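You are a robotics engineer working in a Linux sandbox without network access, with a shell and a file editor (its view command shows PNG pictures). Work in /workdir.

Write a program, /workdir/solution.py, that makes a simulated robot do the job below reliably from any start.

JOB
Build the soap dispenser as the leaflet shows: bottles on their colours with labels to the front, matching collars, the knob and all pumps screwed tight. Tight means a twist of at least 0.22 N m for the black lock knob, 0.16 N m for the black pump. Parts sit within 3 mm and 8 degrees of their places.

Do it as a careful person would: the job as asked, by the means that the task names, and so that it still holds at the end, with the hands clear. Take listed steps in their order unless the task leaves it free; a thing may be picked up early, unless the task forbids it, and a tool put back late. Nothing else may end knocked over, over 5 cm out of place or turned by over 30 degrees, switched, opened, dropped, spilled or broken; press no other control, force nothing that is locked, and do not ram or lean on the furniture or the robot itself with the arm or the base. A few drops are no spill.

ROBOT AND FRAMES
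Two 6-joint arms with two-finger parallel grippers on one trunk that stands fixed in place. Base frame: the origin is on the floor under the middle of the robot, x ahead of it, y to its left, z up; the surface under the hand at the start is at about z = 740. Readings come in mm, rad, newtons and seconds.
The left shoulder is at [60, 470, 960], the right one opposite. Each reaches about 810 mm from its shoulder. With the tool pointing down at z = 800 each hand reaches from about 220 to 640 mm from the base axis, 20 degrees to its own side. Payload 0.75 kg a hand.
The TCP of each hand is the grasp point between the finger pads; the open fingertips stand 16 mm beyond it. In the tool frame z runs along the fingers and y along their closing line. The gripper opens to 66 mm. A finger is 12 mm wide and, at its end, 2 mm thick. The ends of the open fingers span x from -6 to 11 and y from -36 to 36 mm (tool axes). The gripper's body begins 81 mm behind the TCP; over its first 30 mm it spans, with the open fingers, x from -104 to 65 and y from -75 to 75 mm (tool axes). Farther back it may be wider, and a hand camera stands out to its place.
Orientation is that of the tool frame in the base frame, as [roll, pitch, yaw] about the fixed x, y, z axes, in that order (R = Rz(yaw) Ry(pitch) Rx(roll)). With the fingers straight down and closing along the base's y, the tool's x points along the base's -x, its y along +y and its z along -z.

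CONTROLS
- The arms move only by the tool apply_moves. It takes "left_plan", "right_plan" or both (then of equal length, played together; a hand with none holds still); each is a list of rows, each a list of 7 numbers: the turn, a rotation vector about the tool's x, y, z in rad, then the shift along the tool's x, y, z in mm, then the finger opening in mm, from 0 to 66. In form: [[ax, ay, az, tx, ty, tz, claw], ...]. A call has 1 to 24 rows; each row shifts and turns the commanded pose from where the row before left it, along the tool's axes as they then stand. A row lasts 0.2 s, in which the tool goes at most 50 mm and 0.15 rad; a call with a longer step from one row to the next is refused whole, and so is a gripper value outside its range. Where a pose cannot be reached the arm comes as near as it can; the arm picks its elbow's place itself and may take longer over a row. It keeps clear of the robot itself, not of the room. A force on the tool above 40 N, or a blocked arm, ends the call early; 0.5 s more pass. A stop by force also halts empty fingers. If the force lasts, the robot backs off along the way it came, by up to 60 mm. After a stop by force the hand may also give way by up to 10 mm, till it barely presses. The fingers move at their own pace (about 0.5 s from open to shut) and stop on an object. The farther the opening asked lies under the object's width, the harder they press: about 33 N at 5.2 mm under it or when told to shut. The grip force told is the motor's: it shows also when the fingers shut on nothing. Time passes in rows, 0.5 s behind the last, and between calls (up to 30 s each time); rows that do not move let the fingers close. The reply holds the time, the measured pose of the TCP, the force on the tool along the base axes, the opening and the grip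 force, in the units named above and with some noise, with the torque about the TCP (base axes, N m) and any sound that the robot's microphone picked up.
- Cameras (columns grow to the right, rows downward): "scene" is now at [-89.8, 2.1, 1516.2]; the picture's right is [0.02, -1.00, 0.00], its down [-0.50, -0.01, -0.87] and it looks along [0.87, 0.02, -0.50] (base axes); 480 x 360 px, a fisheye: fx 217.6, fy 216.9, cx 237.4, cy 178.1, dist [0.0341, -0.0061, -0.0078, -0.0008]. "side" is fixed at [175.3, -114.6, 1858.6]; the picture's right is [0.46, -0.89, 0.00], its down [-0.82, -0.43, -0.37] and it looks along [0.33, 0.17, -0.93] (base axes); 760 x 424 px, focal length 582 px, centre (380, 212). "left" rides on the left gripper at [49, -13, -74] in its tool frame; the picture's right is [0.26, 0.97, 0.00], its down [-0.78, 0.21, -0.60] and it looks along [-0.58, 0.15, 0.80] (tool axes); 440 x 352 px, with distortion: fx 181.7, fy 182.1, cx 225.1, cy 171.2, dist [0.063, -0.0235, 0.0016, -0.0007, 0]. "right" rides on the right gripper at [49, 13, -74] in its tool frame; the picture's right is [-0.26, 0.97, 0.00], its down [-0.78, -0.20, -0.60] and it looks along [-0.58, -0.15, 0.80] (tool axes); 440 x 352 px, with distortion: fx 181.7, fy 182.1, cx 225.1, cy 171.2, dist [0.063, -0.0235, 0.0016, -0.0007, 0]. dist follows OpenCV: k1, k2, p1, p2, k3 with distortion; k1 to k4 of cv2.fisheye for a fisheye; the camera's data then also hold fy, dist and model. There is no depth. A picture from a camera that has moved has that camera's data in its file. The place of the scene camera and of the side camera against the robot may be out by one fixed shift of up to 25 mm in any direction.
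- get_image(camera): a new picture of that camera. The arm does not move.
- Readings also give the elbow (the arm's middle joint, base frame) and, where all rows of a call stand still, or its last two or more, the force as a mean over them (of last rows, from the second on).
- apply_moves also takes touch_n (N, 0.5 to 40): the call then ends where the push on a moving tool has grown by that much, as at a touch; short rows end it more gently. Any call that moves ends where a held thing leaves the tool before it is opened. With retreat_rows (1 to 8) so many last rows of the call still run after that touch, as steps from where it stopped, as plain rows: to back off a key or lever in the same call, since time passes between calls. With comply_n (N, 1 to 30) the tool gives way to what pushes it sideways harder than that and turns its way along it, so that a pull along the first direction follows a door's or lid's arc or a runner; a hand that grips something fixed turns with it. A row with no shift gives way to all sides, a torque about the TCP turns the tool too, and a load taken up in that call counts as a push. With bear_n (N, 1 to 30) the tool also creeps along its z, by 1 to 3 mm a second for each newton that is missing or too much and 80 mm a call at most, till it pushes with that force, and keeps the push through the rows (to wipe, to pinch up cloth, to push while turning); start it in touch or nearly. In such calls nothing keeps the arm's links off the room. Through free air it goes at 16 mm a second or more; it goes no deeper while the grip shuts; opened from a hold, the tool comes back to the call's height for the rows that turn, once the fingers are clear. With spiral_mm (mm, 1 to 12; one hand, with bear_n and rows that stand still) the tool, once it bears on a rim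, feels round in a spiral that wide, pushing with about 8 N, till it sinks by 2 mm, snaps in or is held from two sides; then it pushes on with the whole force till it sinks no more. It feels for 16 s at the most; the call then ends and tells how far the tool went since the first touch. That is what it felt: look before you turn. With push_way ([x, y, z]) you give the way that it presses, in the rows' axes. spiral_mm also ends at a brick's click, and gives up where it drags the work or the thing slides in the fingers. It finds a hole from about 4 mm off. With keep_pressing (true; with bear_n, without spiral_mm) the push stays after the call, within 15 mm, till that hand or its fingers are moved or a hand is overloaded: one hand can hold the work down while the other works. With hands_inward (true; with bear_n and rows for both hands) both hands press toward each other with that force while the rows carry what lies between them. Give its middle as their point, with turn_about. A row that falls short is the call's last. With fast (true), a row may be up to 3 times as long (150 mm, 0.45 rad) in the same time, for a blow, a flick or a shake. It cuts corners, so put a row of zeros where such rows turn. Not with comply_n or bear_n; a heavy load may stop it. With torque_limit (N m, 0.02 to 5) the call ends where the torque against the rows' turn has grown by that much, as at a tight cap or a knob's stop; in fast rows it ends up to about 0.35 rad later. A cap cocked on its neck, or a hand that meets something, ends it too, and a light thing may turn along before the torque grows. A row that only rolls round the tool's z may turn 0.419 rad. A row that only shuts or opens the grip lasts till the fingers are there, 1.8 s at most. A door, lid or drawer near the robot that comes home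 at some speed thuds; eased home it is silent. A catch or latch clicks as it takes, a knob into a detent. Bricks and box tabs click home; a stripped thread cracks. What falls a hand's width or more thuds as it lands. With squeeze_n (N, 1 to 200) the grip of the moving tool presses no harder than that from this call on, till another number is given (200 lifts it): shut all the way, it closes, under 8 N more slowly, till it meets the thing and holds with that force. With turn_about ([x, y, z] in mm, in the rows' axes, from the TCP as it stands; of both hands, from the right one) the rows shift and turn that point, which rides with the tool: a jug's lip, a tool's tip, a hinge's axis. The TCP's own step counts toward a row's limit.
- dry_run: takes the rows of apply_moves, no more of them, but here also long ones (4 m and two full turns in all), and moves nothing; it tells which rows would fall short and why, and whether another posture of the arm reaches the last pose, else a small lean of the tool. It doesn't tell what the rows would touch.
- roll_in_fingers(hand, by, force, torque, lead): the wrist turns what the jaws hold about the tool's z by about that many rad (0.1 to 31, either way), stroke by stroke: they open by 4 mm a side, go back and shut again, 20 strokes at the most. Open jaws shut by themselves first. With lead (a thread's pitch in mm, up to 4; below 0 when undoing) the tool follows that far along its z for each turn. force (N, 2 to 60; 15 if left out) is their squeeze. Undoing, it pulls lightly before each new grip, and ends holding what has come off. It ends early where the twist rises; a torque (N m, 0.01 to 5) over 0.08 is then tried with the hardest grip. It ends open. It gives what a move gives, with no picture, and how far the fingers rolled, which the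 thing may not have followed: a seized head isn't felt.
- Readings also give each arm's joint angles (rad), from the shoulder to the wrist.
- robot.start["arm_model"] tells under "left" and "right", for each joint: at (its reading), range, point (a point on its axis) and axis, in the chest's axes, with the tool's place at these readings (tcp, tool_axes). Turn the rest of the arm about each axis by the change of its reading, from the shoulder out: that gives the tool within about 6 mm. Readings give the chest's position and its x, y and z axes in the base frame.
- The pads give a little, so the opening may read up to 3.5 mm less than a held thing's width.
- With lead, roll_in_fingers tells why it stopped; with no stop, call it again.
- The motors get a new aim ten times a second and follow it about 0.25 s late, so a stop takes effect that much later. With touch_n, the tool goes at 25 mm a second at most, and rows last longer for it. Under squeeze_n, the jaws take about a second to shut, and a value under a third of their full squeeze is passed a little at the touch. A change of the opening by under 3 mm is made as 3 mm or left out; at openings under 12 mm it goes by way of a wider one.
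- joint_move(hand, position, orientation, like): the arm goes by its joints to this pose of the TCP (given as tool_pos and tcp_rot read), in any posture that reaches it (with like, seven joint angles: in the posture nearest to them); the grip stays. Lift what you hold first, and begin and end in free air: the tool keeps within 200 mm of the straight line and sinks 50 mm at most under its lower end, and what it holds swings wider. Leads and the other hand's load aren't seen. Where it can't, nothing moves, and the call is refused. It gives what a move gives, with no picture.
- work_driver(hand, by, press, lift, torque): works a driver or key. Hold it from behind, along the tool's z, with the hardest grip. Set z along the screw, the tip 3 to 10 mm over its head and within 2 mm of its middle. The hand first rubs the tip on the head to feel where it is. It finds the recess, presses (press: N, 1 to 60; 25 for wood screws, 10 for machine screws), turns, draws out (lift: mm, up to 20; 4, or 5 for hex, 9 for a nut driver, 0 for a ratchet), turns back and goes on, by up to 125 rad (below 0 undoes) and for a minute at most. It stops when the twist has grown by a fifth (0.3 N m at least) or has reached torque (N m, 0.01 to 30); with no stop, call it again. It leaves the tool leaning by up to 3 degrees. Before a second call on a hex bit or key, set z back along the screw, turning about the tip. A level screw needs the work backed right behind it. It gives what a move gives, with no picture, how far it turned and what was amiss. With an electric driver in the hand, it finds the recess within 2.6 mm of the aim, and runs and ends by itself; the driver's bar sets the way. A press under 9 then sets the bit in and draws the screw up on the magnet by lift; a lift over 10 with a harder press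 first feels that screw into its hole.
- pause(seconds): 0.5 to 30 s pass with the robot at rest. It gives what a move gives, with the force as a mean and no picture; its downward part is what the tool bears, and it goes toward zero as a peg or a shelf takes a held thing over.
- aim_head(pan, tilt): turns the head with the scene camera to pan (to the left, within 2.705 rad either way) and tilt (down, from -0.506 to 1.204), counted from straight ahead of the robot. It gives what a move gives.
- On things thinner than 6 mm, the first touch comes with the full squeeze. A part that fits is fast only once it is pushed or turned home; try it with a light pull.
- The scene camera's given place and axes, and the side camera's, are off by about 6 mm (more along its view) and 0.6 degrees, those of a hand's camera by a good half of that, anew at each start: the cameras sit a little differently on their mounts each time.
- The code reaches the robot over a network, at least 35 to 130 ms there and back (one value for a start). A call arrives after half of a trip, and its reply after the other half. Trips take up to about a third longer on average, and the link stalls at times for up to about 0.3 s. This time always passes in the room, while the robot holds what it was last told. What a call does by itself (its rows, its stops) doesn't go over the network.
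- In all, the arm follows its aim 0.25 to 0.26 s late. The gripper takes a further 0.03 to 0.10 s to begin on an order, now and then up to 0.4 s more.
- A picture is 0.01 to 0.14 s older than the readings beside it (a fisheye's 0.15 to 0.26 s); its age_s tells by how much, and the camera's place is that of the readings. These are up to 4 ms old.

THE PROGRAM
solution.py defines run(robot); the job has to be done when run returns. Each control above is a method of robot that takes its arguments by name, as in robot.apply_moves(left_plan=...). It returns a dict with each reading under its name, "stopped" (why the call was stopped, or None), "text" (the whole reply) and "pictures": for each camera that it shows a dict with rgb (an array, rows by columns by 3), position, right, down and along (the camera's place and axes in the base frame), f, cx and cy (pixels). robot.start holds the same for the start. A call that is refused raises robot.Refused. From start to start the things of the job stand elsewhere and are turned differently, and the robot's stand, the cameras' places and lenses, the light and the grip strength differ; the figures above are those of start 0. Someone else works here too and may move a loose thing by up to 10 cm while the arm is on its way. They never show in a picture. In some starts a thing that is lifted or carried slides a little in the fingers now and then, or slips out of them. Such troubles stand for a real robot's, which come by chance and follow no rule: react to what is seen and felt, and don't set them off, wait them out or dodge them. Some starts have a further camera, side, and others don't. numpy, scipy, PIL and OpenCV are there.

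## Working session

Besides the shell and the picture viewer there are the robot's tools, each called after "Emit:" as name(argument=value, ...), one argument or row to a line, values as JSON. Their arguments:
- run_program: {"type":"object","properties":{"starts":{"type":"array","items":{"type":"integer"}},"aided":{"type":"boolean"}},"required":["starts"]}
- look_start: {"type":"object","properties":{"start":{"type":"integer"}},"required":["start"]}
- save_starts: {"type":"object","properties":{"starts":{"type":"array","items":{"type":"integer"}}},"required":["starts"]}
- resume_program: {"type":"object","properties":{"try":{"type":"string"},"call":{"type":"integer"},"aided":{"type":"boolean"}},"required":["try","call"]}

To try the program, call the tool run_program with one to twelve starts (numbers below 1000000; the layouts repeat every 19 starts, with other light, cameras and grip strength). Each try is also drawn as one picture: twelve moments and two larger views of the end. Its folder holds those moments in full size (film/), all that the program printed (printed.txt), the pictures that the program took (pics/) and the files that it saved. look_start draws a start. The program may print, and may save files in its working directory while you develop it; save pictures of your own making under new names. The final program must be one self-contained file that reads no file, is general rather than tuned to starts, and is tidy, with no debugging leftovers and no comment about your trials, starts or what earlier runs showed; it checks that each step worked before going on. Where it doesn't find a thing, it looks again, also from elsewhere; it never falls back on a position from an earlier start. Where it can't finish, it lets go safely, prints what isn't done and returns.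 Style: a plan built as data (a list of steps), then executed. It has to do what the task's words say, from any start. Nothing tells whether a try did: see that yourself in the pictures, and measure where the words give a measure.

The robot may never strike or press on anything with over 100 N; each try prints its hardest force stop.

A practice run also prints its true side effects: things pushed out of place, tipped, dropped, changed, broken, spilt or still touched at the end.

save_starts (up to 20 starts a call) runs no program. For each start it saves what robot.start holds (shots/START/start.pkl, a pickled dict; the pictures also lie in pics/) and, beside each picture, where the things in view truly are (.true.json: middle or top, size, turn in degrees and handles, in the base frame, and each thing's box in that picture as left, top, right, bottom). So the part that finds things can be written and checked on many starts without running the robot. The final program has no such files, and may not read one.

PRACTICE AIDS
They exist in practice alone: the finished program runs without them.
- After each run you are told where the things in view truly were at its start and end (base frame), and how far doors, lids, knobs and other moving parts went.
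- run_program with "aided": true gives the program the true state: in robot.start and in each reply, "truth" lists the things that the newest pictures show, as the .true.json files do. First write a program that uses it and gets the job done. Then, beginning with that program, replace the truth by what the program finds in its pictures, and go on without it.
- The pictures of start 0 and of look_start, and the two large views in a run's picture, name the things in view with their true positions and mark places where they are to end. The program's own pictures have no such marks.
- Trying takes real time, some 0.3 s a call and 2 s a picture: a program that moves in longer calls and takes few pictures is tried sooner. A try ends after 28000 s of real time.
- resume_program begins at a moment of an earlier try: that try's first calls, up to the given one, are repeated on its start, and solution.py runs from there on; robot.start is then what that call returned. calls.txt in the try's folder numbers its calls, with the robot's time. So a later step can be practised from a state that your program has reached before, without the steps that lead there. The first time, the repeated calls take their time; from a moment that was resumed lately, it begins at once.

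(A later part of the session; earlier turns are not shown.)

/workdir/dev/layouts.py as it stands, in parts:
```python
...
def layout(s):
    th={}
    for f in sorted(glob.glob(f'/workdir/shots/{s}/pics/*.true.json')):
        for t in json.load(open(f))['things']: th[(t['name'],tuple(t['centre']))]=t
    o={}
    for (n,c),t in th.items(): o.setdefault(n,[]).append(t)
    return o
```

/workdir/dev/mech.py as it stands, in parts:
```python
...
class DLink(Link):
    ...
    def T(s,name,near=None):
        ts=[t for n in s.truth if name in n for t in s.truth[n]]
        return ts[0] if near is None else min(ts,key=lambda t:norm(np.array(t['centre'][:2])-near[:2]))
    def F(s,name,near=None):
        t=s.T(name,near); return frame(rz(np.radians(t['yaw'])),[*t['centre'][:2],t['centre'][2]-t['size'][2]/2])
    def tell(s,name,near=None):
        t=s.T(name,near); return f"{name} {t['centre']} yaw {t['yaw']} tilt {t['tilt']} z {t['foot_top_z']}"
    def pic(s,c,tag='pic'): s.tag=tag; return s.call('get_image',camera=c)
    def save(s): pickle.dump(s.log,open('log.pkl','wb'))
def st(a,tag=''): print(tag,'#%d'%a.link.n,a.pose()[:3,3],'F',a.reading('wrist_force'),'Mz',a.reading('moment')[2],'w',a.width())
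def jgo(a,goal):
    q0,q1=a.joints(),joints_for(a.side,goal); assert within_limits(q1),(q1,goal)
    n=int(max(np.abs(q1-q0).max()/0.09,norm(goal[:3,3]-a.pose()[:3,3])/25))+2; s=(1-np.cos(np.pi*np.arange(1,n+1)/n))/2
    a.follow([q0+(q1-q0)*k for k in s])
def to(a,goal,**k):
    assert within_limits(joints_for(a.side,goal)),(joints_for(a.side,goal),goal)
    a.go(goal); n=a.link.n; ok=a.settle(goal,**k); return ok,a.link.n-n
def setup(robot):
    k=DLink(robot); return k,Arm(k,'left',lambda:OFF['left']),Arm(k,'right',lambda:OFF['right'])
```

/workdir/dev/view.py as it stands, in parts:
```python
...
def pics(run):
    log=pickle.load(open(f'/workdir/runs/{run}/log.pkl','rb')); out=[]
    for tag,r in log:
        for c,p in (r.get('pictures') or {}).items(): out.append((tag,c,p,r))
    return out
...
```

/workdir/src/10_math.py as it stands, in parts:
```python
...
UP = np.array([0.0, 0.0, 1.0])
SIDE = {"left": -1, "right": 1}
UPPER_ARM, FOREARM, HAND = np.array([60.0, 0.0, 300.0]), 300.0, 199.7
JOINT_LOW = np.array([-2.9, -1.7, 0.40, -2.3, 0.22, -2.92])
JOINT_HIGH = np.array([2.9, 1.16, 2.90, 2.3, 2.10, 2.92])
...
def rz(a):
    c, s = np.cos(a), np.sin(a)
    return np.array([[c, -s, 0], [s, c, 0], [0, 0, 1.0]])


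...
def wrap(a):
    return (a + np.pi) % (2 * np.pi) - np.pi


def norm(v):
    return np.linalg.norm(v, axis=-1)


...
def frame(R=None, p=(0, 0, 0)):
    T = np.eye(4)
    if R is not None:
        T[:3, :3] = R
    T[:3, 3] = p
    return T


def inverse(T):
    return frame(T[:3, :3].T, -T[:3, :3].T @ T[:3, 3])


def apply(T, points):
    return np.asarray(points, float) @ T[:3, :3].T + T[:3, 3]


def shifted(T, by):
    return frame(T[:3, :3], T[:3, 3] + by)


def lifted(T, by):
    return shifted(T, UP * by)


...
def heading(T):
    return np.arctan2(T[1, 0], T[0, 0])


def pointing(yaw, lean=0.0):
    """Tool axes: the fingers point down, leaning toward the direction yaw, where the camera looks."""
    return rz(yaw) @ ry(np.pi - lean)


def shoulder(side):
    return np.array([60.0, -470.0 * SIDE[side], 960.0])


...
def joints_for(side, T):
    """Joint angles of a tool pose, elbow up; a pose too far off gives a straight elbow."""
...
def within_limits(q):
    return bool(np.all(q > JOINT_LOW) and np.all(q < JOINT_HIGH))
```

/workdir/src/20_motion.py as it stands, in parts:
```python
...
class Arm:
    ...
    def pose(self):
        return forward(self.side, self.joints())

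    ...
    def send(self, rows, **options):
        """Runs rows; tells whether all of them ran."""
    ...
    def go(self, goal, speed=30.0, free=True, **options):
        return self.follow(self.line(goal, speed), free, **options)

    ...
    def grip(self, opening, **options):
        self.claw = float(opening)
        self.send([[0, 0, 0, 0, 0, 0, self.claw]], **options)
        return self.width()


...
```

```bash
cd /workdir; cat src/20_motion.py; cat dev/mech.py; cat dev/m1.py
```

```text
# ---------------------------------------------------------------- motion

FRICTION = np.array([3.0, 12.0, 8.0, 3.0, 3.0, 2.5]) * 1e-3
DEAD_BAND = np.array([0.7, 0.9, 1.1, 2.0, 1.6, 2.0]) * 1e-3
OPEN = 66.0


class Link:
    """The robot's controls, keeping the newest readings."""

    def __init__(self, robot):
        self.robot, self.readings = robot, robot.start

    def call(self, control, **arguments):
        reply = getattr(self.robot, control)(**arguments)
        if "left_tool_pos" in reply:
            self.readings = reply
        return reply


class Arm:
    """One arm. Poses are true ones: the readings, corrected by the joint offsets that the pictures give."""

    def __init__(self, link, side, offsets):
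        self.link, self.side, self.offsets = link, side, offsets
        self.command = self.read_pose()
        self.slide = np.array([-FRICTION, FRICTION])
        self.claw = OPEN

    def reading(self, name):
        return self.link.readings[f"{self.side}_{name}"]

    def read_pose(self):
        return frame(Rotation.from_euler("xyz", self.reading("tcp_rot")).as_matrix(), self.reading("tool_pos"))

    def read_joints(self):
        return joints_for(self.side, self.read_pose())

    def joints(self):
        return self.read_joints() + self.offsets()

    def pose(self):
        return forward(self.side, self.joints())

    def width(self):
        return self.reading("grip_width")

    def lead(self):
        """How far the command of each joint is ahead of the joint."""
        return joints_for(self.side, self.command) - self.read_joints()

    def commands_for(self, path, pressed=False):
        """Commanded poses that take the joints along path, each led by its friction in the way it goes."""
        anchor, lead, commands = self.joints(), self.lead(), []
        if pressed:
            lead = np.clip(lead, *self.slide)
        for q in path:
            going = np.abs(q - anchor) > DEAD_BAND
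            lead = np.where(going, np.where(q > anchor, self.slide[1], self.slide[0]), lead)
            anchor = np.where(going, q, anchor)
            aim = anchor + lead - self.offsets()
            aim[2] = max(aim[2], 0.27)
            commands.append(forward(self.side, aim))
        return commands

    def rows_for(self, commands):
        rows, last = [], self.command
        for goal in commands:
            step = inverse(last) @ goal
            count = int(max(norm(step[:3, 3]) / 48, norm(turn_of(step[:3, :3])) / 0.145)) + 1
            start = last
            for k in range(count):
                pose = between(start, goal, (k + 1) / count)
                step = inverse(last) @ pose
                rows.append([*turn_of(step[:3, :3]).tolist(), *step[:3, 3].tolist(), self.claw])
                last = pose
        return rows

    def account(self, rows, reply, guided=False):
        """Keeps track of the commanded pose after a call."""
        if reply["stopped"] or guided or "out of reach" in reply["text"]:
            self.command = self.read_pose()
            return False
        for row in rows:
            self.command = self.command @ nudge(np.array(row[:6]))
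        return True

    def send(self, rows, **options):
        """Runs rows; tells whether all of them ran."""
        guided = "bear_n" in options or "comply_n" in options
        for k in range(0, len(rows), 24):
            reply = self.link.call("apply_moves", **{f"{self.side}_plan": rows[k:k + 24]}, **options)
            if not self.account(rows[k:k + 24], reply, guided):
                return False
        return True

    def learn_friction(self, before):
        """After a move in free air: notes the lead at which each joint slid, or did not yet."""
        moved, lead = self.read_joints() - before, self.lead()
        for j in range(6):
            low, high = self.slide[:, j]
            if abs(moved[j]) > 0.06:
                change = 0.6 * (lead[j] - (high if moved[j] > 0 else low))
                low, high = low + change, high + change
            elif moved[j] > 2 * DEAD_BAND[j]:
                low, high = low + 0.4 * (lead[j] - high), lead[j]
            elif moved[j] < -2 * DEAD_BAND[j]:
                low, high = lead[j], high + 0.4 * (lead[j] - low)
            low, high = min(low, lead[j]), max(high, lead[j])
            spare = (high - low) - np.clip(high - low, 0.6 * FRICTION[j], 4 * FRICTION[j])
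            if lead[j] > (low + high) / 2:
                low += spare
            else:
                high -= spare
            self.slide[:, j] = low, high

    def follow(self, path, free=True, **options):
        before = self.read_joints()
        done = self.send(self.rows_for(self.commands_for(path, pressed=not free)), **options)
        if done and free:
            self.learn_friction(before)
        return done

    def line(self, goal, speed=30.0, start=None):
        """Joint path of a straight move, eased at both ends; speed in mm a row."""
        start = self.pose() if start is None else start
        step = inverse(start) @ goal
        size = max(norm(step[:3, 3]) / speed, norm(turn_of(step[:3, :3])) / min(0.11, speed / 200))
        count = int(np.ceil(1.3 * size)) + (size > 0.25)
        shares = np.arange(1, max(count, 1) + 1) / max(count, 1)
        shares = 0.4 * shares + 0.3 * (1 - np.cos(np.pi * shares))
        return [joints_for(self.side, between(start, goal, share)) for share in shares]

    def go(self, goal, speed=30.0, free=True, **options):
        return self.follow(self.line(goal, speed), free, **options)

    def miss(self, goal, point=(0, 0, 0)):
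        """Distance of a point of the tool, and angle of the tool, from a goal."""
        pose = self.pose()
        return apply(goal, point) - apply(pose, point), norm(turn_of(pose[:3, :3].T @ goal[:3, :3]))

    def settle(self, goal, within=0.8, angle=0.008, point=(0, 0, 0), tries=8):
        """Small corrections in free air until a point of the tool is at its goal."""
        for _ in range(tries):
            off, turn = self.miss(goal, point)
            if norm(off * [1, 1, 0.5]) < within and turn < angle:
                return True
            if not self.go(goal, 12.0):
                return False
        return False

    def grip(self, opening, **options):
        self.claw = float(opening)
        self.send([[0, 0, 0, 0, 0, 0, self.claw]], **options)
        return self.width()


def move_both(arms, goals, speed):
    """Straight moves of both arms in one call."""
    starts = [arm.pose() for arm in arms]
    count = int(max(norm(goal[:3, 3] - start[:3, 3]) for start, goal in zip(starts, goals)) / speed) + 1
    plans = []
    for arm, start, goal in zip(arms, starts, goals):
        shift = goal[:3, 3] - start[:3, 3]
        plans.append(arm.rows_for([shifted(arm.command, shift * (k + 1) / count) for k in range(count)]))
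    reply = arms[0].link.call("apply_moves", **{f"{arm.side}_plan": rows for arm, rows in zip(arms, plans)})
    return all([arm.account(rows, reply) for arm, rows in zip(arms, plans)])


import pickle
np.set_printoptions(precision=1, suppress=True, linewidth=200)
OFF={'left':np.radians([1.89,-0.12,0.34,-3.76,-0.91,-1.99]),'right':np.radians([1.12,-0.26,0.24,-1.67,-1.12,-1.09])}
class DLink(Link):
    def __init__(s,robot):
        super().__init__(robot); s.log=[]; s.truth={}; s.tag='pic'; s.n=0; s.take(robot.start)
    def take(s,r):
        new={}
        for t in r.get('truth') or []: new.setdefault(t['name'],[]).append(t)
        s.truth.update(new)
    def call(s,c,**a):
        last=s.readings; r=super().call(c,**a); s.take(r); s.n+=1
        s.log.append((s.tag,dict(r,_args=a,_last={k:v for k,v in last.items() if k not in('pictures','text','arm_model','truth')})))
        extra=[l for l in r['text'].split('\n') if not l.startswith(('left_','right_','t:','chest','head','left joints','right joints','taken'))]
        if extra: print('   >>',' | '.join(extra)[:420])
        return r
    def T(s,name,near=None):
        ts=[t for n in s.truth if name in n for t in s.truth[n]]
        return ts[0] if near is None else min(ts,key=lambda t:norm(np.array(t['centre'][:2])-near[:2]))
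    def F(s,name,near=None):
        t=s.T(name,near); return frame(rz(np.radians(t['yaw'])),[*t['centre'][:2],t['centre'][2]-t['size'][2]/2])
    def tell(s,name,near=None):
        t=s.T(name,near); return f"{name} {t['centre']} yaw {t['yaw']} tilt {t['tilt']} z {t['foot_top_z']}"
    def pic(s,c,tag='pic'): s.tag=tag; return s.call('get_image',camera=c)
    def save(s): pickle.dump(s.log,open('log.pkl','wb'))
def st(a,tag=''): print(tag,'#%d'%a.link.n,a.pose()[:3,3],'F',a.reading('wrist_force'),'Mz',a.reading('moment')[2],'w',a.width())
def jgo(a,goal):
    q0,q1=a.joints(),joints_for(a.side,goal); assert within_limits(q1),(q1,goal)
    n=int(max(np.abs(q1-q0).max()/0.09,norm(goal[:3,3]-a.pose()[:3,3])/25))+2; s=(1-np.cos(np.pi*np.arange(1,n+1)/n))/2
    a.follow([q0+(q1-q0)*k for k in s])
def to(a,goal,**k):
    assert within_limits(joints_for(a.side,goal)),(joints_for(a.side,goal),goal)
    a.go(goal); n=a.link.n; ok=a.settle(goal,**k); return ok,a.link.n-n
def setup(robot):
    k=DLink(robot); return k,Arm(k,'left',lambda:OFF['left']),Arm(k,'right',lambda:OFF['right'])
def run(robot):
    k,L,R=setup(robot)
    try:
        k.call('aim_head',pan=0,tilt=0.9)
        jgo(L,frame(pointing(0),[300,330,1030])); jgo(R,frame(pointing(0),[300,-330,1030])); k.pic('scene')
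        S=k.F('stand'); yaw=heading(S)+np.pi/2
        for a,x in((R,114),(L,-114)):
            g=frame(pointing(yaw),apply(S,[x,-22,28])); a.grip(24); jgo(a,lifted(g,130)); print(to(a,lifted(g,25)),to(a,g)); k.pic(a.side,'wall'); a.grip(0); st(a,'pinch')
        goals=[shifted(a.pose(),[-30,-10,0]) for a in(L,R)]
        for i in range(3):
            move_both((L,R),goals,4); st(L); st(R); print(k.tell('stand'))
        for a in(L,R):
            a.go(a.pose(),free=False); a.grip(24); a.go(lifted(a.pose(),130))
        print(k.tell('stand'))
        jgo(R,frame(pointing(0),[300,-330,1030])); L.grip(66)
        S=k.F('stand')
        for name,x,lean in(('green cond',0,0.),('orange sham',-85,0.),('blue shower',85,0.35)):
            B=k.F(name); D=S@frame(p=[x,-15,8])
            if name[0]=='b':
                g=frame(pointing(1.2),apply(B,[0,0,123])); jgo(L,lifted(g,60)); to(L,g); L.grip(0); L.go(lifted(g,20)); g2=frame(pointing(1.2-2.5),[430,200,883]); jgo(L,g2); to(L,lifted(g2,-14)); L.go(lifted(g2,-24),free=False); L.grip(66); L.go(lifted(g2,50)); B=k.F(name); print(k.tell(name))
            G=inverse(D)@frame(pointing(heading(D)+np.pi/2-(0.8 if lean else 0),lean),apply(D,[0,0,123]))
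            g=B@G; jgo(L,lifted(g,60)); print(to(L,g)); k.pic('left','pre'); L.grip(0); L.go(lifted(g,50)); L.settle(lifted(g,50)); st(L,'lifted'); print(k.tell(name)); k.pic('left','held')
            jgo(L,lifted(D@G,45)); k.pic('left','over')
            goal=lifted(D@G,19)
            for i in range(3):
                print(to(L,goal),k.tell(name),'want',D[:3,3],np.degrees(heading(D)))
                e=D[:3,3]-k.F(name)[:3,3]; e[2]=0
                if norm(e)<1: break
                goal=shifted(L.pose(),e)
            k.pic('left','near')
            g=L.pose(); L.go(lifted(g,-24),4,free=False); st(L,'down'); print(k.tell(name))
            if k.T(name)['foot_top_z'][0]>752:
                L.send([[0,0,0,0,0,0,0]]*2,bear_n=8,spiral_mm=5); st(L,'spiral'); print(k.tell(name))
            L.go(L.pose(),free=False); L.grip(66); L.go(lifted(L.pose(),60)); print('END',k.tell(name),k.n)
        k.pic('left','done'); jgo(L,frame(pointing(0),[300,330,1030])); print('calls',k.n)
    finally: k.save()
```

```bash
cd /workdir; cat runs/009_start4/printed.txt | cut -c1-260 | tail -40; tail -12 runs/009_start4/calls.txt | cut -c1-200; cat dev/layouts.py; python3 -c "
import sys; sys.path.insert(0,'dev')
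from layouts import layout
import json
L=layout(4)
for k,v in L.items(): print(k,v)
"
```

```text
(True, 3) (True, 5)
pinch #18 [ 393.9 -131.6  768.2] F [4.8, 4.6, -0.5] Mz -0.02 w 2.7
(True, 6) (True, 1)
pinch #31 [375.1  93.3 767.9] F [5.7, -6.8, 0.4] Mz 0.04 w 2.7
 #32 [352.1  85.3 768.2] F [8.0, -7.3, 0.2] Mz -0.1 w 3.1
 #32 [ 364.9 -140.8  768.4] F [9.6, 11.6, -6.0] Mz -0.29 w 3.1
stand [382.0, -27.0, 804.0] yaw -86.0 tilt 0 z [740.0, 868.0]
 #33 [347.7  84.5 768.5] F [10.2, -9.7, -0.2] Mz -0.16 w 2.7
 #33 [ 363.2 -141.7  768.6] F [8.7, 11.3, -6.3] Mz -0.21 w 2.7
stand [379.0, -28.0, 804.0] yaw -85.0 tilt 0 z [740.0, 868.0]
 #34 [347.1  84.1 768.2] F [11.0, -8.8, -0.5] Mz -0.09 w 3.1
 #34 [ 362.9 -141.8  768.6] F [8.3, 8.0, -1.8] Mz -0.18 w 2.7
stand [378.0, -28.0, 804.0] yaw -85.0 tilt 0 z [740.0, 868.0]
stand [377.0, -28.0, 804.0] yaw -85.0 tilt 0 z [740.0, 868.0]
(False, 8)
lifted #63 [446.6 218.1 910.8] F [-0.3, 0.6, -3.2] Mz 0.06 w 23.0
green cond [445.0, 217.0, 849.0] yaw -73.0 tilt 1 z [785.0, 913.0]
Traceback (most recent call last):
  File "solution.py", line 364, in run
    jgo(L,lifted(D@G,45)); k.pic('left','over')
    ~~~^^^^^^^^^^^^^^^^^^
  File "solution.py", line 334, in jgo
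    q0,q1=a.joints(),joints_for(a.side,goal); assert within_limits(q1),(q1,goal)
                                                     ~~~~~~~~~~~~~^^^^
AssertionError: (array([ 1. ,  1. ,  0.4, -0. ,  1.8,  1.1]), array([[ -1. ,  -0.1,   0. , 362.1],
       [ -0.1,   1. ,   0. , -29.3],
       [ -0. ,   0. ,  -1. , 916. ],
       [  0. ,   0. ,   0. ,   1. ]]))
53 59.2 s get_image
54 60.2 s apply_moves
55 61.3 s apply_moves
56 62.1 s apply_moves
57 62.8 s apply_moves
58 63.6 s apply_moves
59 64.5 s apply_moves
60 65.3 s apply_moves
61 66.0 s apply_moves
62 66.8 s apply_moves
63 67.6 s apply_moves
64 67.6 s get_image
import json,glob,numpy as np
def layout(s):
    th={}
    for f in sorted(glob.glob(f'/workdir/shots/{s}/pics/*.true.json')):
        for t in json.load(open(f))['things']: th[(t['name'],tuple(t['centre']))]=t
    o={}
    for (n,c),t in th.items(): o.setdefault(n,[]).append(t)
    return o
dispenser stand [{'name': 'dispenser stand', 'centre': [407.0, -18.0, 804.0], 'size': [260.0, 110.0, 128.0], 'yaw': -85.0, 'tilt': 0, 'foot_top_z': [740.0, 868.0], 'box': [324, 194, 435, 300]}]
orange shampoo bottle [{'name': 'orange shampoo bottle', 'centre': [326.0, 457.0, 803.0], 'size': [52.0, 52.0, 127.0], 'yaw': -117.0, 'tilt': 0, 'foot_top_z': [740.0, 867.0], 'box': [506, 82, 532, 107]}]
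green conditioner bottle [{'name': 'green conditioner bottle', 'centre': [448.0, 218.0, 803.0], 'size': [52.0, 52.0, 127.0], 'yaw': -73.0, 'tilt': 0, 'foot_top_z': [740.0, 867.0], 'box': [453, 177, 490, 215]}]
blue shower gel bottle [{'name': 'blue shower gel bottle', 'centre': [528.0, 333.0, 803.0], 'size': [52.0, 52.0, 127.0], 'yaw': 129.0, 'tilt': 0, 'foot_top_z': [740.0, 867.0], 'box': [511, 176, 549, 211]}]
lock plate [{'name': 'lock plate', 'centre': [212.0, -8.0, 756.0], 'size': [240.0, 97.0, 4.0], 'yaw': -87.0, 'tilt': 0, 'foot_top_z': [754.0, 758.0], 'box': [286, 140, 374, 212]}]
orange collar [{'name': 'orange collar', 'centre': [233.0, 296.0, 744.0], 'size': [40.0, 40.0, 9.0], 'yaw': -79.0, 'tilt': 0, 'foot_top_z': [740.0, 749.0], 'box': [429, 112, 443, 127]}]
green collar [{'name': 'green collar', 'centre': [377.0, 307.0, 744.0], 'size': [40.0, 40.0, 9.0], 'yaw': -64.0, 'tilt': 0, 'foot_top_z': [740.0, 749.0], 'box': [468, 151, 484, 167]}]
blue collar [{'name': 'blue collar', 'centre': [274.0, 221.0, 744.0], 'size': [40.0, 40.0, 9.0], 'yaw': -116.0, 'tilt': 0, 'foot_top_z': [740.0, 749.0], 'box': [416, 140, 432, 156]}]
black lock knob [{'name': 'black lock knob', 'centre': [300.0, -201.0, 749.0], 'size': [28.0, 28.0, 18.0], 'yaw': -97.0, 'tilt': 0, 'foot_top_z': [740.0, 758.0], 'box': [285, 250, 298, 262]}]
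black pump [{'name': 'black pump', 'centre': [411.0, -274.0, 823.0], 'size': [33.0, 50.0, 138.0], 'yaw': -100.0, 'tilt': 0, 'foot_top_z': [754.0, 892.0], 'box': [273, 301, 293, 325]}, {'name': 'black pump', 'centre': [411.0, -348.0, 823.0], 'size': [33.0, 50.0, 138.0], 'yaw': -84.0, 'tilt': 0, 'foot_top_z': [754.0, 892.0], 'box': [240, 325, 265, 347]}, {'name': 'black pump', 'centre': [411.0, -421.0, 823.0], 'size': [33.0, 50.0, 138.0], 'yaw': -76.0, 'tilt': 0, 'foot_top_z': [754.0, 892.0], 'box': [207, 350, 236, 370]}]
oak plate rest [{'name': 'oak plate rest', 'centre': [190.0, -9.0, 747.0], 'size': [120.0, 70.0, 14.0], 'yaw': -87.0, 'tilt': 0, 'foot_top_z': [740.0, 754.0], 'box': [318, 167, 358, 200]}]
leaflet [{'name': 'leaflet', 'centre': [619.0, -77.0, 873.0], 'size': [420.0, 193.0, 265.0], 'yaw': -87.0, 'tilt': 0, 'foot_top_z': [740.0, 1005.0], 'box': [318, 244, 535, 424]}]
oak pump rack [{'name': 'oak pump rack', 'centre': [420.0, -347.0, 794.0], 'size': [220.0, 70.0, 108.0], 'yaw': -90.0, 'tilt': 0, 'foot_top_z': [740.0, 848.0], 'box': [207, 294, 317, 381]}]
```

View /workdir/shots/4/pics/000_side.png

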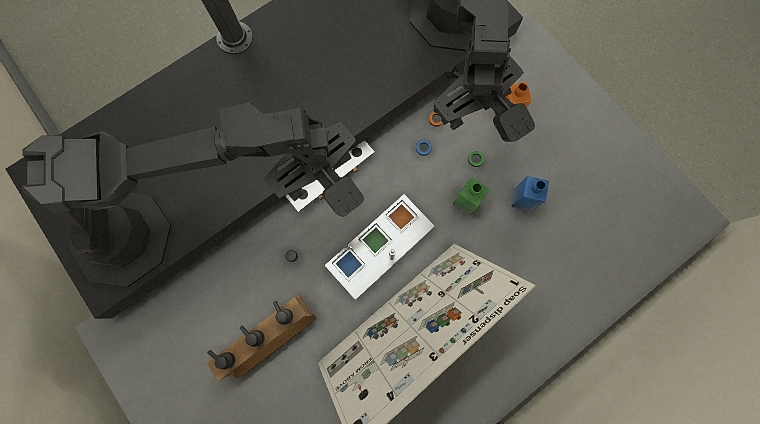

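```bash
cd /workdir; cat > /tmp/a.py <<'E'
import sys; sys.path.insert(0,'dev')
exec(open('src/10_math.py').read())
from layouts import layout
def need(side,p,half=0.45):
    b=np.arctan2(*(p-shoulder(side))[[1,0]])
    for lean in np.radians(np.arange(0,60,1)):
        if all(within_limits(joints_for(side,frame(pointing(b+d,lean),p))) for d in(-half,0,half)): return round(np.degrees(lean))
    return 99
for s in range(19):
    L=layout(s); t=L['dispenser stand'][0]; S=frame(rz(np.radians(t['yaw'])),[*t['centre'][:2],740])
    out=[]
    for n,p in(('knob',[0,40,145]),('or',[-85,-15,155]),('gr',[0,-15,155]),('bl',[85,-15,155])):
        P=apply(S,p); out.append(f"{n} L{need('left',P):2d} R{need('right',P):2d}")
    print(s,t['centre'][:2],t['yaw'],' | '.join(out))
E
python3 /tmp/a.py
```

```text
0 [512.0, 19.0] 83.0 knob L 6 R17 | or L39 R 7 | gr L20 R28 | bl L 5 R57
1 [455.0, -144.0] 82.0 knob L38 R 0 | or L99 R 0 | gr L54 R 0 | bl L30 R 0
2 [407.0, -165.0] -96.0 knob L99 R 0 | or L19 R 0 | gr L43 R 0 | bl L99 R 0
3 [475.0, -101.0] -106.0 knob L53 R 0 | or L18 R11 | gr L35 R 0 | bl L99 R 0
4 [407.0, -18.0] -85.0 knob L10 R 3 | or L 0 R13 | gr L 2 R 0 | bl L26 R 0
5 [443.0, -40.0] -99.0 knob L25 R 3 | or L 0 R18 | gr L13 R 0 | bl L33 R 0
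6 [481.0, -41.0] -98.0 knob L34 R12 | or L 3 R25 | gr L21 R 2 | bl L42 R 0
7 [481.0, -57.0] -95.0 knob L37 R 9 | or L 6 R20 | gr L25 R 0 | bl L48 R 0
8 [389.0, -99.0] -87.0 knob L28 R 0 | or L 0 R 0 | gr L20 R 0 | bl L48 R 0
9 [409.0, -41.0] 102.0 knob L 5 R 0 | or L38 R 0 | gr L12 R 0 | bl L 0 R11
10 [435.0, -26.0] -87.0 knob L18 R 7 | or L 0 R16 | gr L 9 R 0 | bl L32 R 0
11 [479.0, -132.0] -84.0 knob L99 R 0 | or L21 R 0 | gr L47 R 0 | bl L99 R 0
12 [490.0, -27.0] -91.0 knob L31 R18 | or L 0 R28 | gr L19 R 7 | bl L42 R 0
13 [501.0, -40.0] -102.0 knob L39 R16 | or L 9 R30 | gr L24 R 7 | bl L44 R 0
14 [512.0, -39.0] -86.0 knob L39 R21 | or L 6 R27 | gr L27 R 9 | bl L55 R 0
15 [473.0, -81.0] 88.0 knob L24 R 0 | or L99 R 0 | gr L36 R 0 | bl L15 R17
16 [473.0, -94.0] -104.0 knob L49 R 0 | or L16 R12 | gr L33 R 0 | bl L58 R 0
17 [538.0, -5.0] -96.0 knob L38 R34 | or L 8 R47 | gr L24 R23 | bl L44 R 2
18 [519.0, -20.0] 70.0 knob L15 R12 | or L47 R 0 | gr L32 R20 | bl L21 R47
```

```bash
cd /workdir; sed -i 's/JOINT_LOW = np.array(\[-2.9, -1.7, 0.40/JOINT_LOW = np.array([-2.9, -1.7, 0.33/' src/10_math.py
cat >> dev/mech.py <<'E'
def bearing(a,p): return np.arctan2(*(np.asarray(p)[:3]-shoulder(a.side))[[1,0]])
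def home(a): jgo(a,frame(pointing(0),[300,-330*SIDE[a.side],1030]))
def align(k,a,name,D,h,n=3,near=None,off=(0,0,0)):
    for i in range(n):
        B=k.F(name,near); e=D[:3,3]+UP*h-apply(B,off)
        dy=wrap(heading(D)-heading(B)) if 'bottle' in name or 'plate' in name or 'gel' in name or 'sham' in name or 'cond' in name else 0
        print('  align',k.tell(name,near),'err',e,np.degrees(dy))
        if norm(e[:2])<1 and abs(dy)<0.02: break
        P=apply(B,off); goal=frame(p=P+e)@frame(rz(dy))@frame(p=-P)@a.pose(); to(a,goal)
E
cat > dev/m2.py <<'E'
def run(robot):
    k,L,R=setup(robot); L.claw=0
    try:
        k.pic('scene'); k.pic('side')
        S=k.F('stand'); print(k.tell('stand'))
        for name,x,lean in(('green cond',0,0.),('orange sham',-85,0.),('blue shower',85,0.45)):
            B=k.F(name); D=S@frame(p=[x,-15,8])
            if name[0]=='b':
                g=frame(pointing(1.2),apply(B,[0,0,123])); jgo(L,lifted(g,60)); to(L,g); L.grip(0); L.go(lifted(g,20)); g2=frame(pointing(1.2-2.5),[430,200,883]); jgo(L,g2); to(L,lifted(g2,-14)); L.go(lifted(g2,-24),free=False); L.grip(66); L.go(lifted(g2,50)); B=k.F(name); print(k.tell(name))
            G=inverse(D)@frame(pointing(heading(D)+np.pi/2-(0.9 if lean else 0),lean),apply(D,[0,0,123]))
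            if name[0]!='g':
                g=B@G; jgo(L,lifted(g,60)); print(to(L,g)); k.pic('left','pre'); L.grip(0); L.go(lifted(g,40)); st(L,'lifted'); print(k.tell(name)); k.pic('left','held')
            else: G=inverse(B)@L.pose()
            k.pic('side')
            jgo(L,lifted(D@G,25)); k.pic('left','over'); k.pic('side')
            align(k,L,name,D,19)
            k.pic('left','near')
            g=L.pose(); L.go(lifted(g,-24),4,free=False); st(L,'down'); print(k.tell(name))
            if k.T(name)['foot_top_z'][0]>752:
                L.send([[0,0,0,0,0,0,0]]*2,bear_n=8,spiral_mm=5); st(L,'spiral'); print(k.tell(name))
            L.go(L.pose(),free=False); L.grip(66); p=L.pose(); L.go(shifted(p,-50*p[:3,2])); print('END',k.tell(name),k.n); k.pic('side')
        k.pic('left','done'); home(L); k.pic('side'); print('calls',k.n)
    finally: k.save()
E
cat src/10_math.py src/20_motion.py dev/mech.py dev/m2.py > solution.py
```

```text
(no output)
```

Emit:
resume_program(
  try="009_start4",
  call=63,
  aided=true,
)

```text
start 4: the program ran to its end; ended at 209 s after 114 calls; force stops 0; side effects: none; picture: runs/010_start4/film.png
truly, at the start (base frame, mm): dispenser stand middle [407.0, -18.0, 804.0], turned -85.0 degrees; orange shampoo bottle middle [326.0, 457.0, 803.0], turned -117.0 degrees; green conditioner bottle middle [448.0, 218.0, 803.0], turned -73.0 degrees; blue shower gel bottle middle [528.0, 333.0, 803.0], turned 129.0 degrees; lock plate middle [212.0, -8.0, 756.0], turned -87.0 degrees; orange collar middle [233.0, 296.0, 744.0], turned -79.0 degrees; green collar middle [377.0, 307.0, 744.0], turned -64.0 degrees; blue collar middle [274.0, 221.0, 744.0], turned -116.0 degrees; black lock knob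 middle [300.0, -201.0, 749.0], turned -97.0 degrees; black pump middle [411.0, -274.0, 823.0], turned -100.0 degrees; black pump middle [411.0, -348.0, 823.0], turned -84.0 degrees; black pump middle [411.0, -421.0, 823.0], turned -76.0 degrees; oak plate rest middle [190.0, -9.0, 747.0], turned -87.0 degrees; leaflet middle [619.0, -77.0, 873.0], turned -87.0 degrees; oak pump rack middle [420.0, -347.0, 794.0], turned -90.0 degrees
truly, at the end (base frame, mm): dispenser stand middle [377.0, -28.0, 804.0], turned -85.0 degrees; orange shampoo bottle middle [354.0, 55.0, 813.0], turned -85.0 degrees; green conditioner bottle middle [364.0, -19.0, 821.0], turned -148.0 degrees; blue shower gel bottle middle [260.0, -119.0, 766.0], turned -22.0 degrees; lock plate middle [212.0, -8.0, 756.0], turned -87.0 degrees; orange collar middle [233.0, 296.0, 744.0], turned -79.0 degrees; green collar middle [377.0, 307.0, 744.0], turned -64.0 degrees; blue collar middle [274.0, 221.0, 744.0], turned -116.0 degrees; black lock knob middle [300.0, -201.0, 749.0], turned -97.0 degrees; black pump middle [411.0, -274.0, 823.0], turned -100.0 degrees; black pump middle [411.0, -348.0, 823.0], turned -84.0 degrees; black pump middle [411.0, -421.0, 823.0], turned -76.0 degrees; oak pump rack middle [420.0, -347.0, 794.0], turned -90.0 degrees; oak plate rest middle [190.0, -8.0, 747.0], turned -87.0 degrees
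stand [377.0, -28.0, 804.0] yaw -85.0 tilt 0 z [740.0, 868.0]
  align green cond [394.0, 2.0, 839.0] yaw -62.0 tilt 18 z [768.0, 910.0] err [-31.9 -31.3  -8.5] -22.999999999999993
  align green cond [360.0, -38.0, 830.0] yaw -74.0 tilt 2 z [766.0, 895.0] err [2.1 8.7 0.5] -11.000000000000004
  align green cond [366.0, -35.0, 833.0] yaw -85.0 tilt 5 z [766.0, 900.0] err [-3.9  5.7 -2.5] 0.0
down #32 [351.3 -22.8 889.6] F [0.5, 1.8, 16.2] Mz -0.05 w 17.9
green cond [367.0, -31.0, 829.0] yaw -86.0 tilt 5 z [763.0, 896.0]
   >> the left tool went since the first touch: [-1.4, 0.9, -7.1] | stopped in row 2 (left hand): it sank and bears again, or is held from two sides; the commanded pose is now the measured one
spiral #33 [349.9 -22.2 882.3] F [-4.1, 7.2, -1.1] Mz 0.01 w 0.0
green cond [375.0, -36.0, 830.0] yaw -87.0 tilt 5 z [764.0, 896.0]
END green cond [379.0, -43.0, 829.0] yaw -98.0 tilt 0 z [766.0, 893.0] 36
(True, 4)
lifted #46 [325.8 457.2 902.6] F [0.1, -0.4, -4.2] Mz 0.01 w 23.0
orange sham [326.0, 458.0, 844.0] yaw -117.0 tilt 1 z [780.0, 908.0]
  align orange sham [360.0, 57.0, 841.0] yaw -84.0 tilt 1 z [776.0, 905.0] err [ -5.4  -1.6 -10.5] -0.9999999999999887
  align orange sham [355.0, 56.0, 830.0] yaw -85.0 tilt 1 z [766.0, 894.0] err [-0.4 -0.6  0.5] 0.0
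down #58 [353.4  53.5 875. ] F [0.0, -0.9, 13.9] Mz 0.02 w 23.0
orange sham [354.0, 53.0, 814.0] yaw -85.0 tilt 1 z [750.0, 878.0]
END orange sham [354.0, 54.0, 813.0] yaw -85.0 tilt 0 z [750.0, 877.0] 61
blue shower [433.0, 203.0, 803.0] yaw -14.0 tilt 0 z [740.0, 867.0]
(True, 0)
lifted #81 [435.9 199.1 907.1] F [0.2, 0.4, -4.1] Mz -0.1 w 22.6
blue shower [436.0, 198.0, 851.0] yaw -14.0 tilt 1 z [787.0, 915.0]
  align blue shower [380.0, -121.0, 840.0] yaw -91.0 tilt 14 z [770.0, 911.0] err [-10.5   7.   -9.5] 0.0
  align blue shower [370.0, -113.0, 829.0] yaw -91.0 tilt 14 z [759.0, 899.0] err [-0.5 -1.   1.5] 0.0
  align blue shower [370.0, -114.0, 832.0] yaw -91.0 tilt 14 z [761.0, 902.0] err [-0.5  0.  -1.5] 0.0
down #106 [ 365.7 -112.6  885.7] F [1.5, -3.8, 12.4] Mz 0.03 w 22.6
blue shower [374.0, -118.0, 829.0] yaw -91.0 tilt 11 z [760.0, 899.0]
   >> the left tool went since the first touch: [5.3, -4.7, 0.5]
spiral #107 [ 370.9 -117.6  886. ] F [-4.4, 8.2, 6.4] Mz 0.0 w 22.6
blue shower [377.0, -121.0, 830.0] yaw -92.0 tilt 7 z [762.0, 897.0]
END blue shower [292.0, -92.0, 786.0] yaw -137.0 tilt 95 z [752.0, 820.0] 110
calls 114
```

```bash
cd /workdir; cat dev/view.py; python3 - <<'E'
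import sys; sys.path.insert(0,'dev')
from view import *
P=pics('010_start4') if False else None
E
python3 dev/view.py 010_start4 "[2,3,4,5,6,7,8,9,10,11,12,13,14,15,16,17,18,19]" 4 0.8 2>&1 | tail -3
```

```text
import pickle,sys,cv2,numpy as np
def pics(run):
    log=pickle.load(open(f'/workdir/runs/{run}/log.pkl','rb')); out=[]
    for tag,r in log:
        for c,p in (r.get('pictures') or {}).items(): out.append((tag,c,p,r))
    return out
def sheet(ims,cols,path='/tmp/m.png',labels=None,scale=1):
    h=max(i.shape[0] for i in ims);w=max(i.shape[1] for i in ims);o=[]
    for k,i in enumerate(ims):
        c=np.zeros((h,w,3),np.uint8);c[:i.shape[0],:i.shape[1]]=i if i.ndim==3 else i[...,None]
        if scale!=1:c=cv2.resize(c,None,fx=scale,fy=scale,interpolation=cv2.INTER_CUBIC if scale>1 else cv2.INTER_AREA)
        if labels: cv2.putText(c,str(labels[k]),(4,16),0,0.5,(255,255,0),1,cv2.LINE_AA)
        o.append(c)
    while len(o)%cols:o.append(np.zeros_like(o[0]))
    cv2.imwrite(path,np.vstack([np.hstack(o[i:i+cols]) for i in range(0,len(o),cols)])[...,::-1])
if __name__=='__main__':
    P=pics(sys.argv[1]); idx=eval(sys.argv[2]); cols=int(sys.argv[3]); sc=float(sys.argv[4]) if len(sys.argv)>4 else 1
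    print(len(P))
    idx=[i for i in idx if i<len(P)]
    sheet([P[i][2]['rgb'] for i in idx],cols,labels=[f'{i} {P[i][0]}' for i in idx],scale=sc)
23
```

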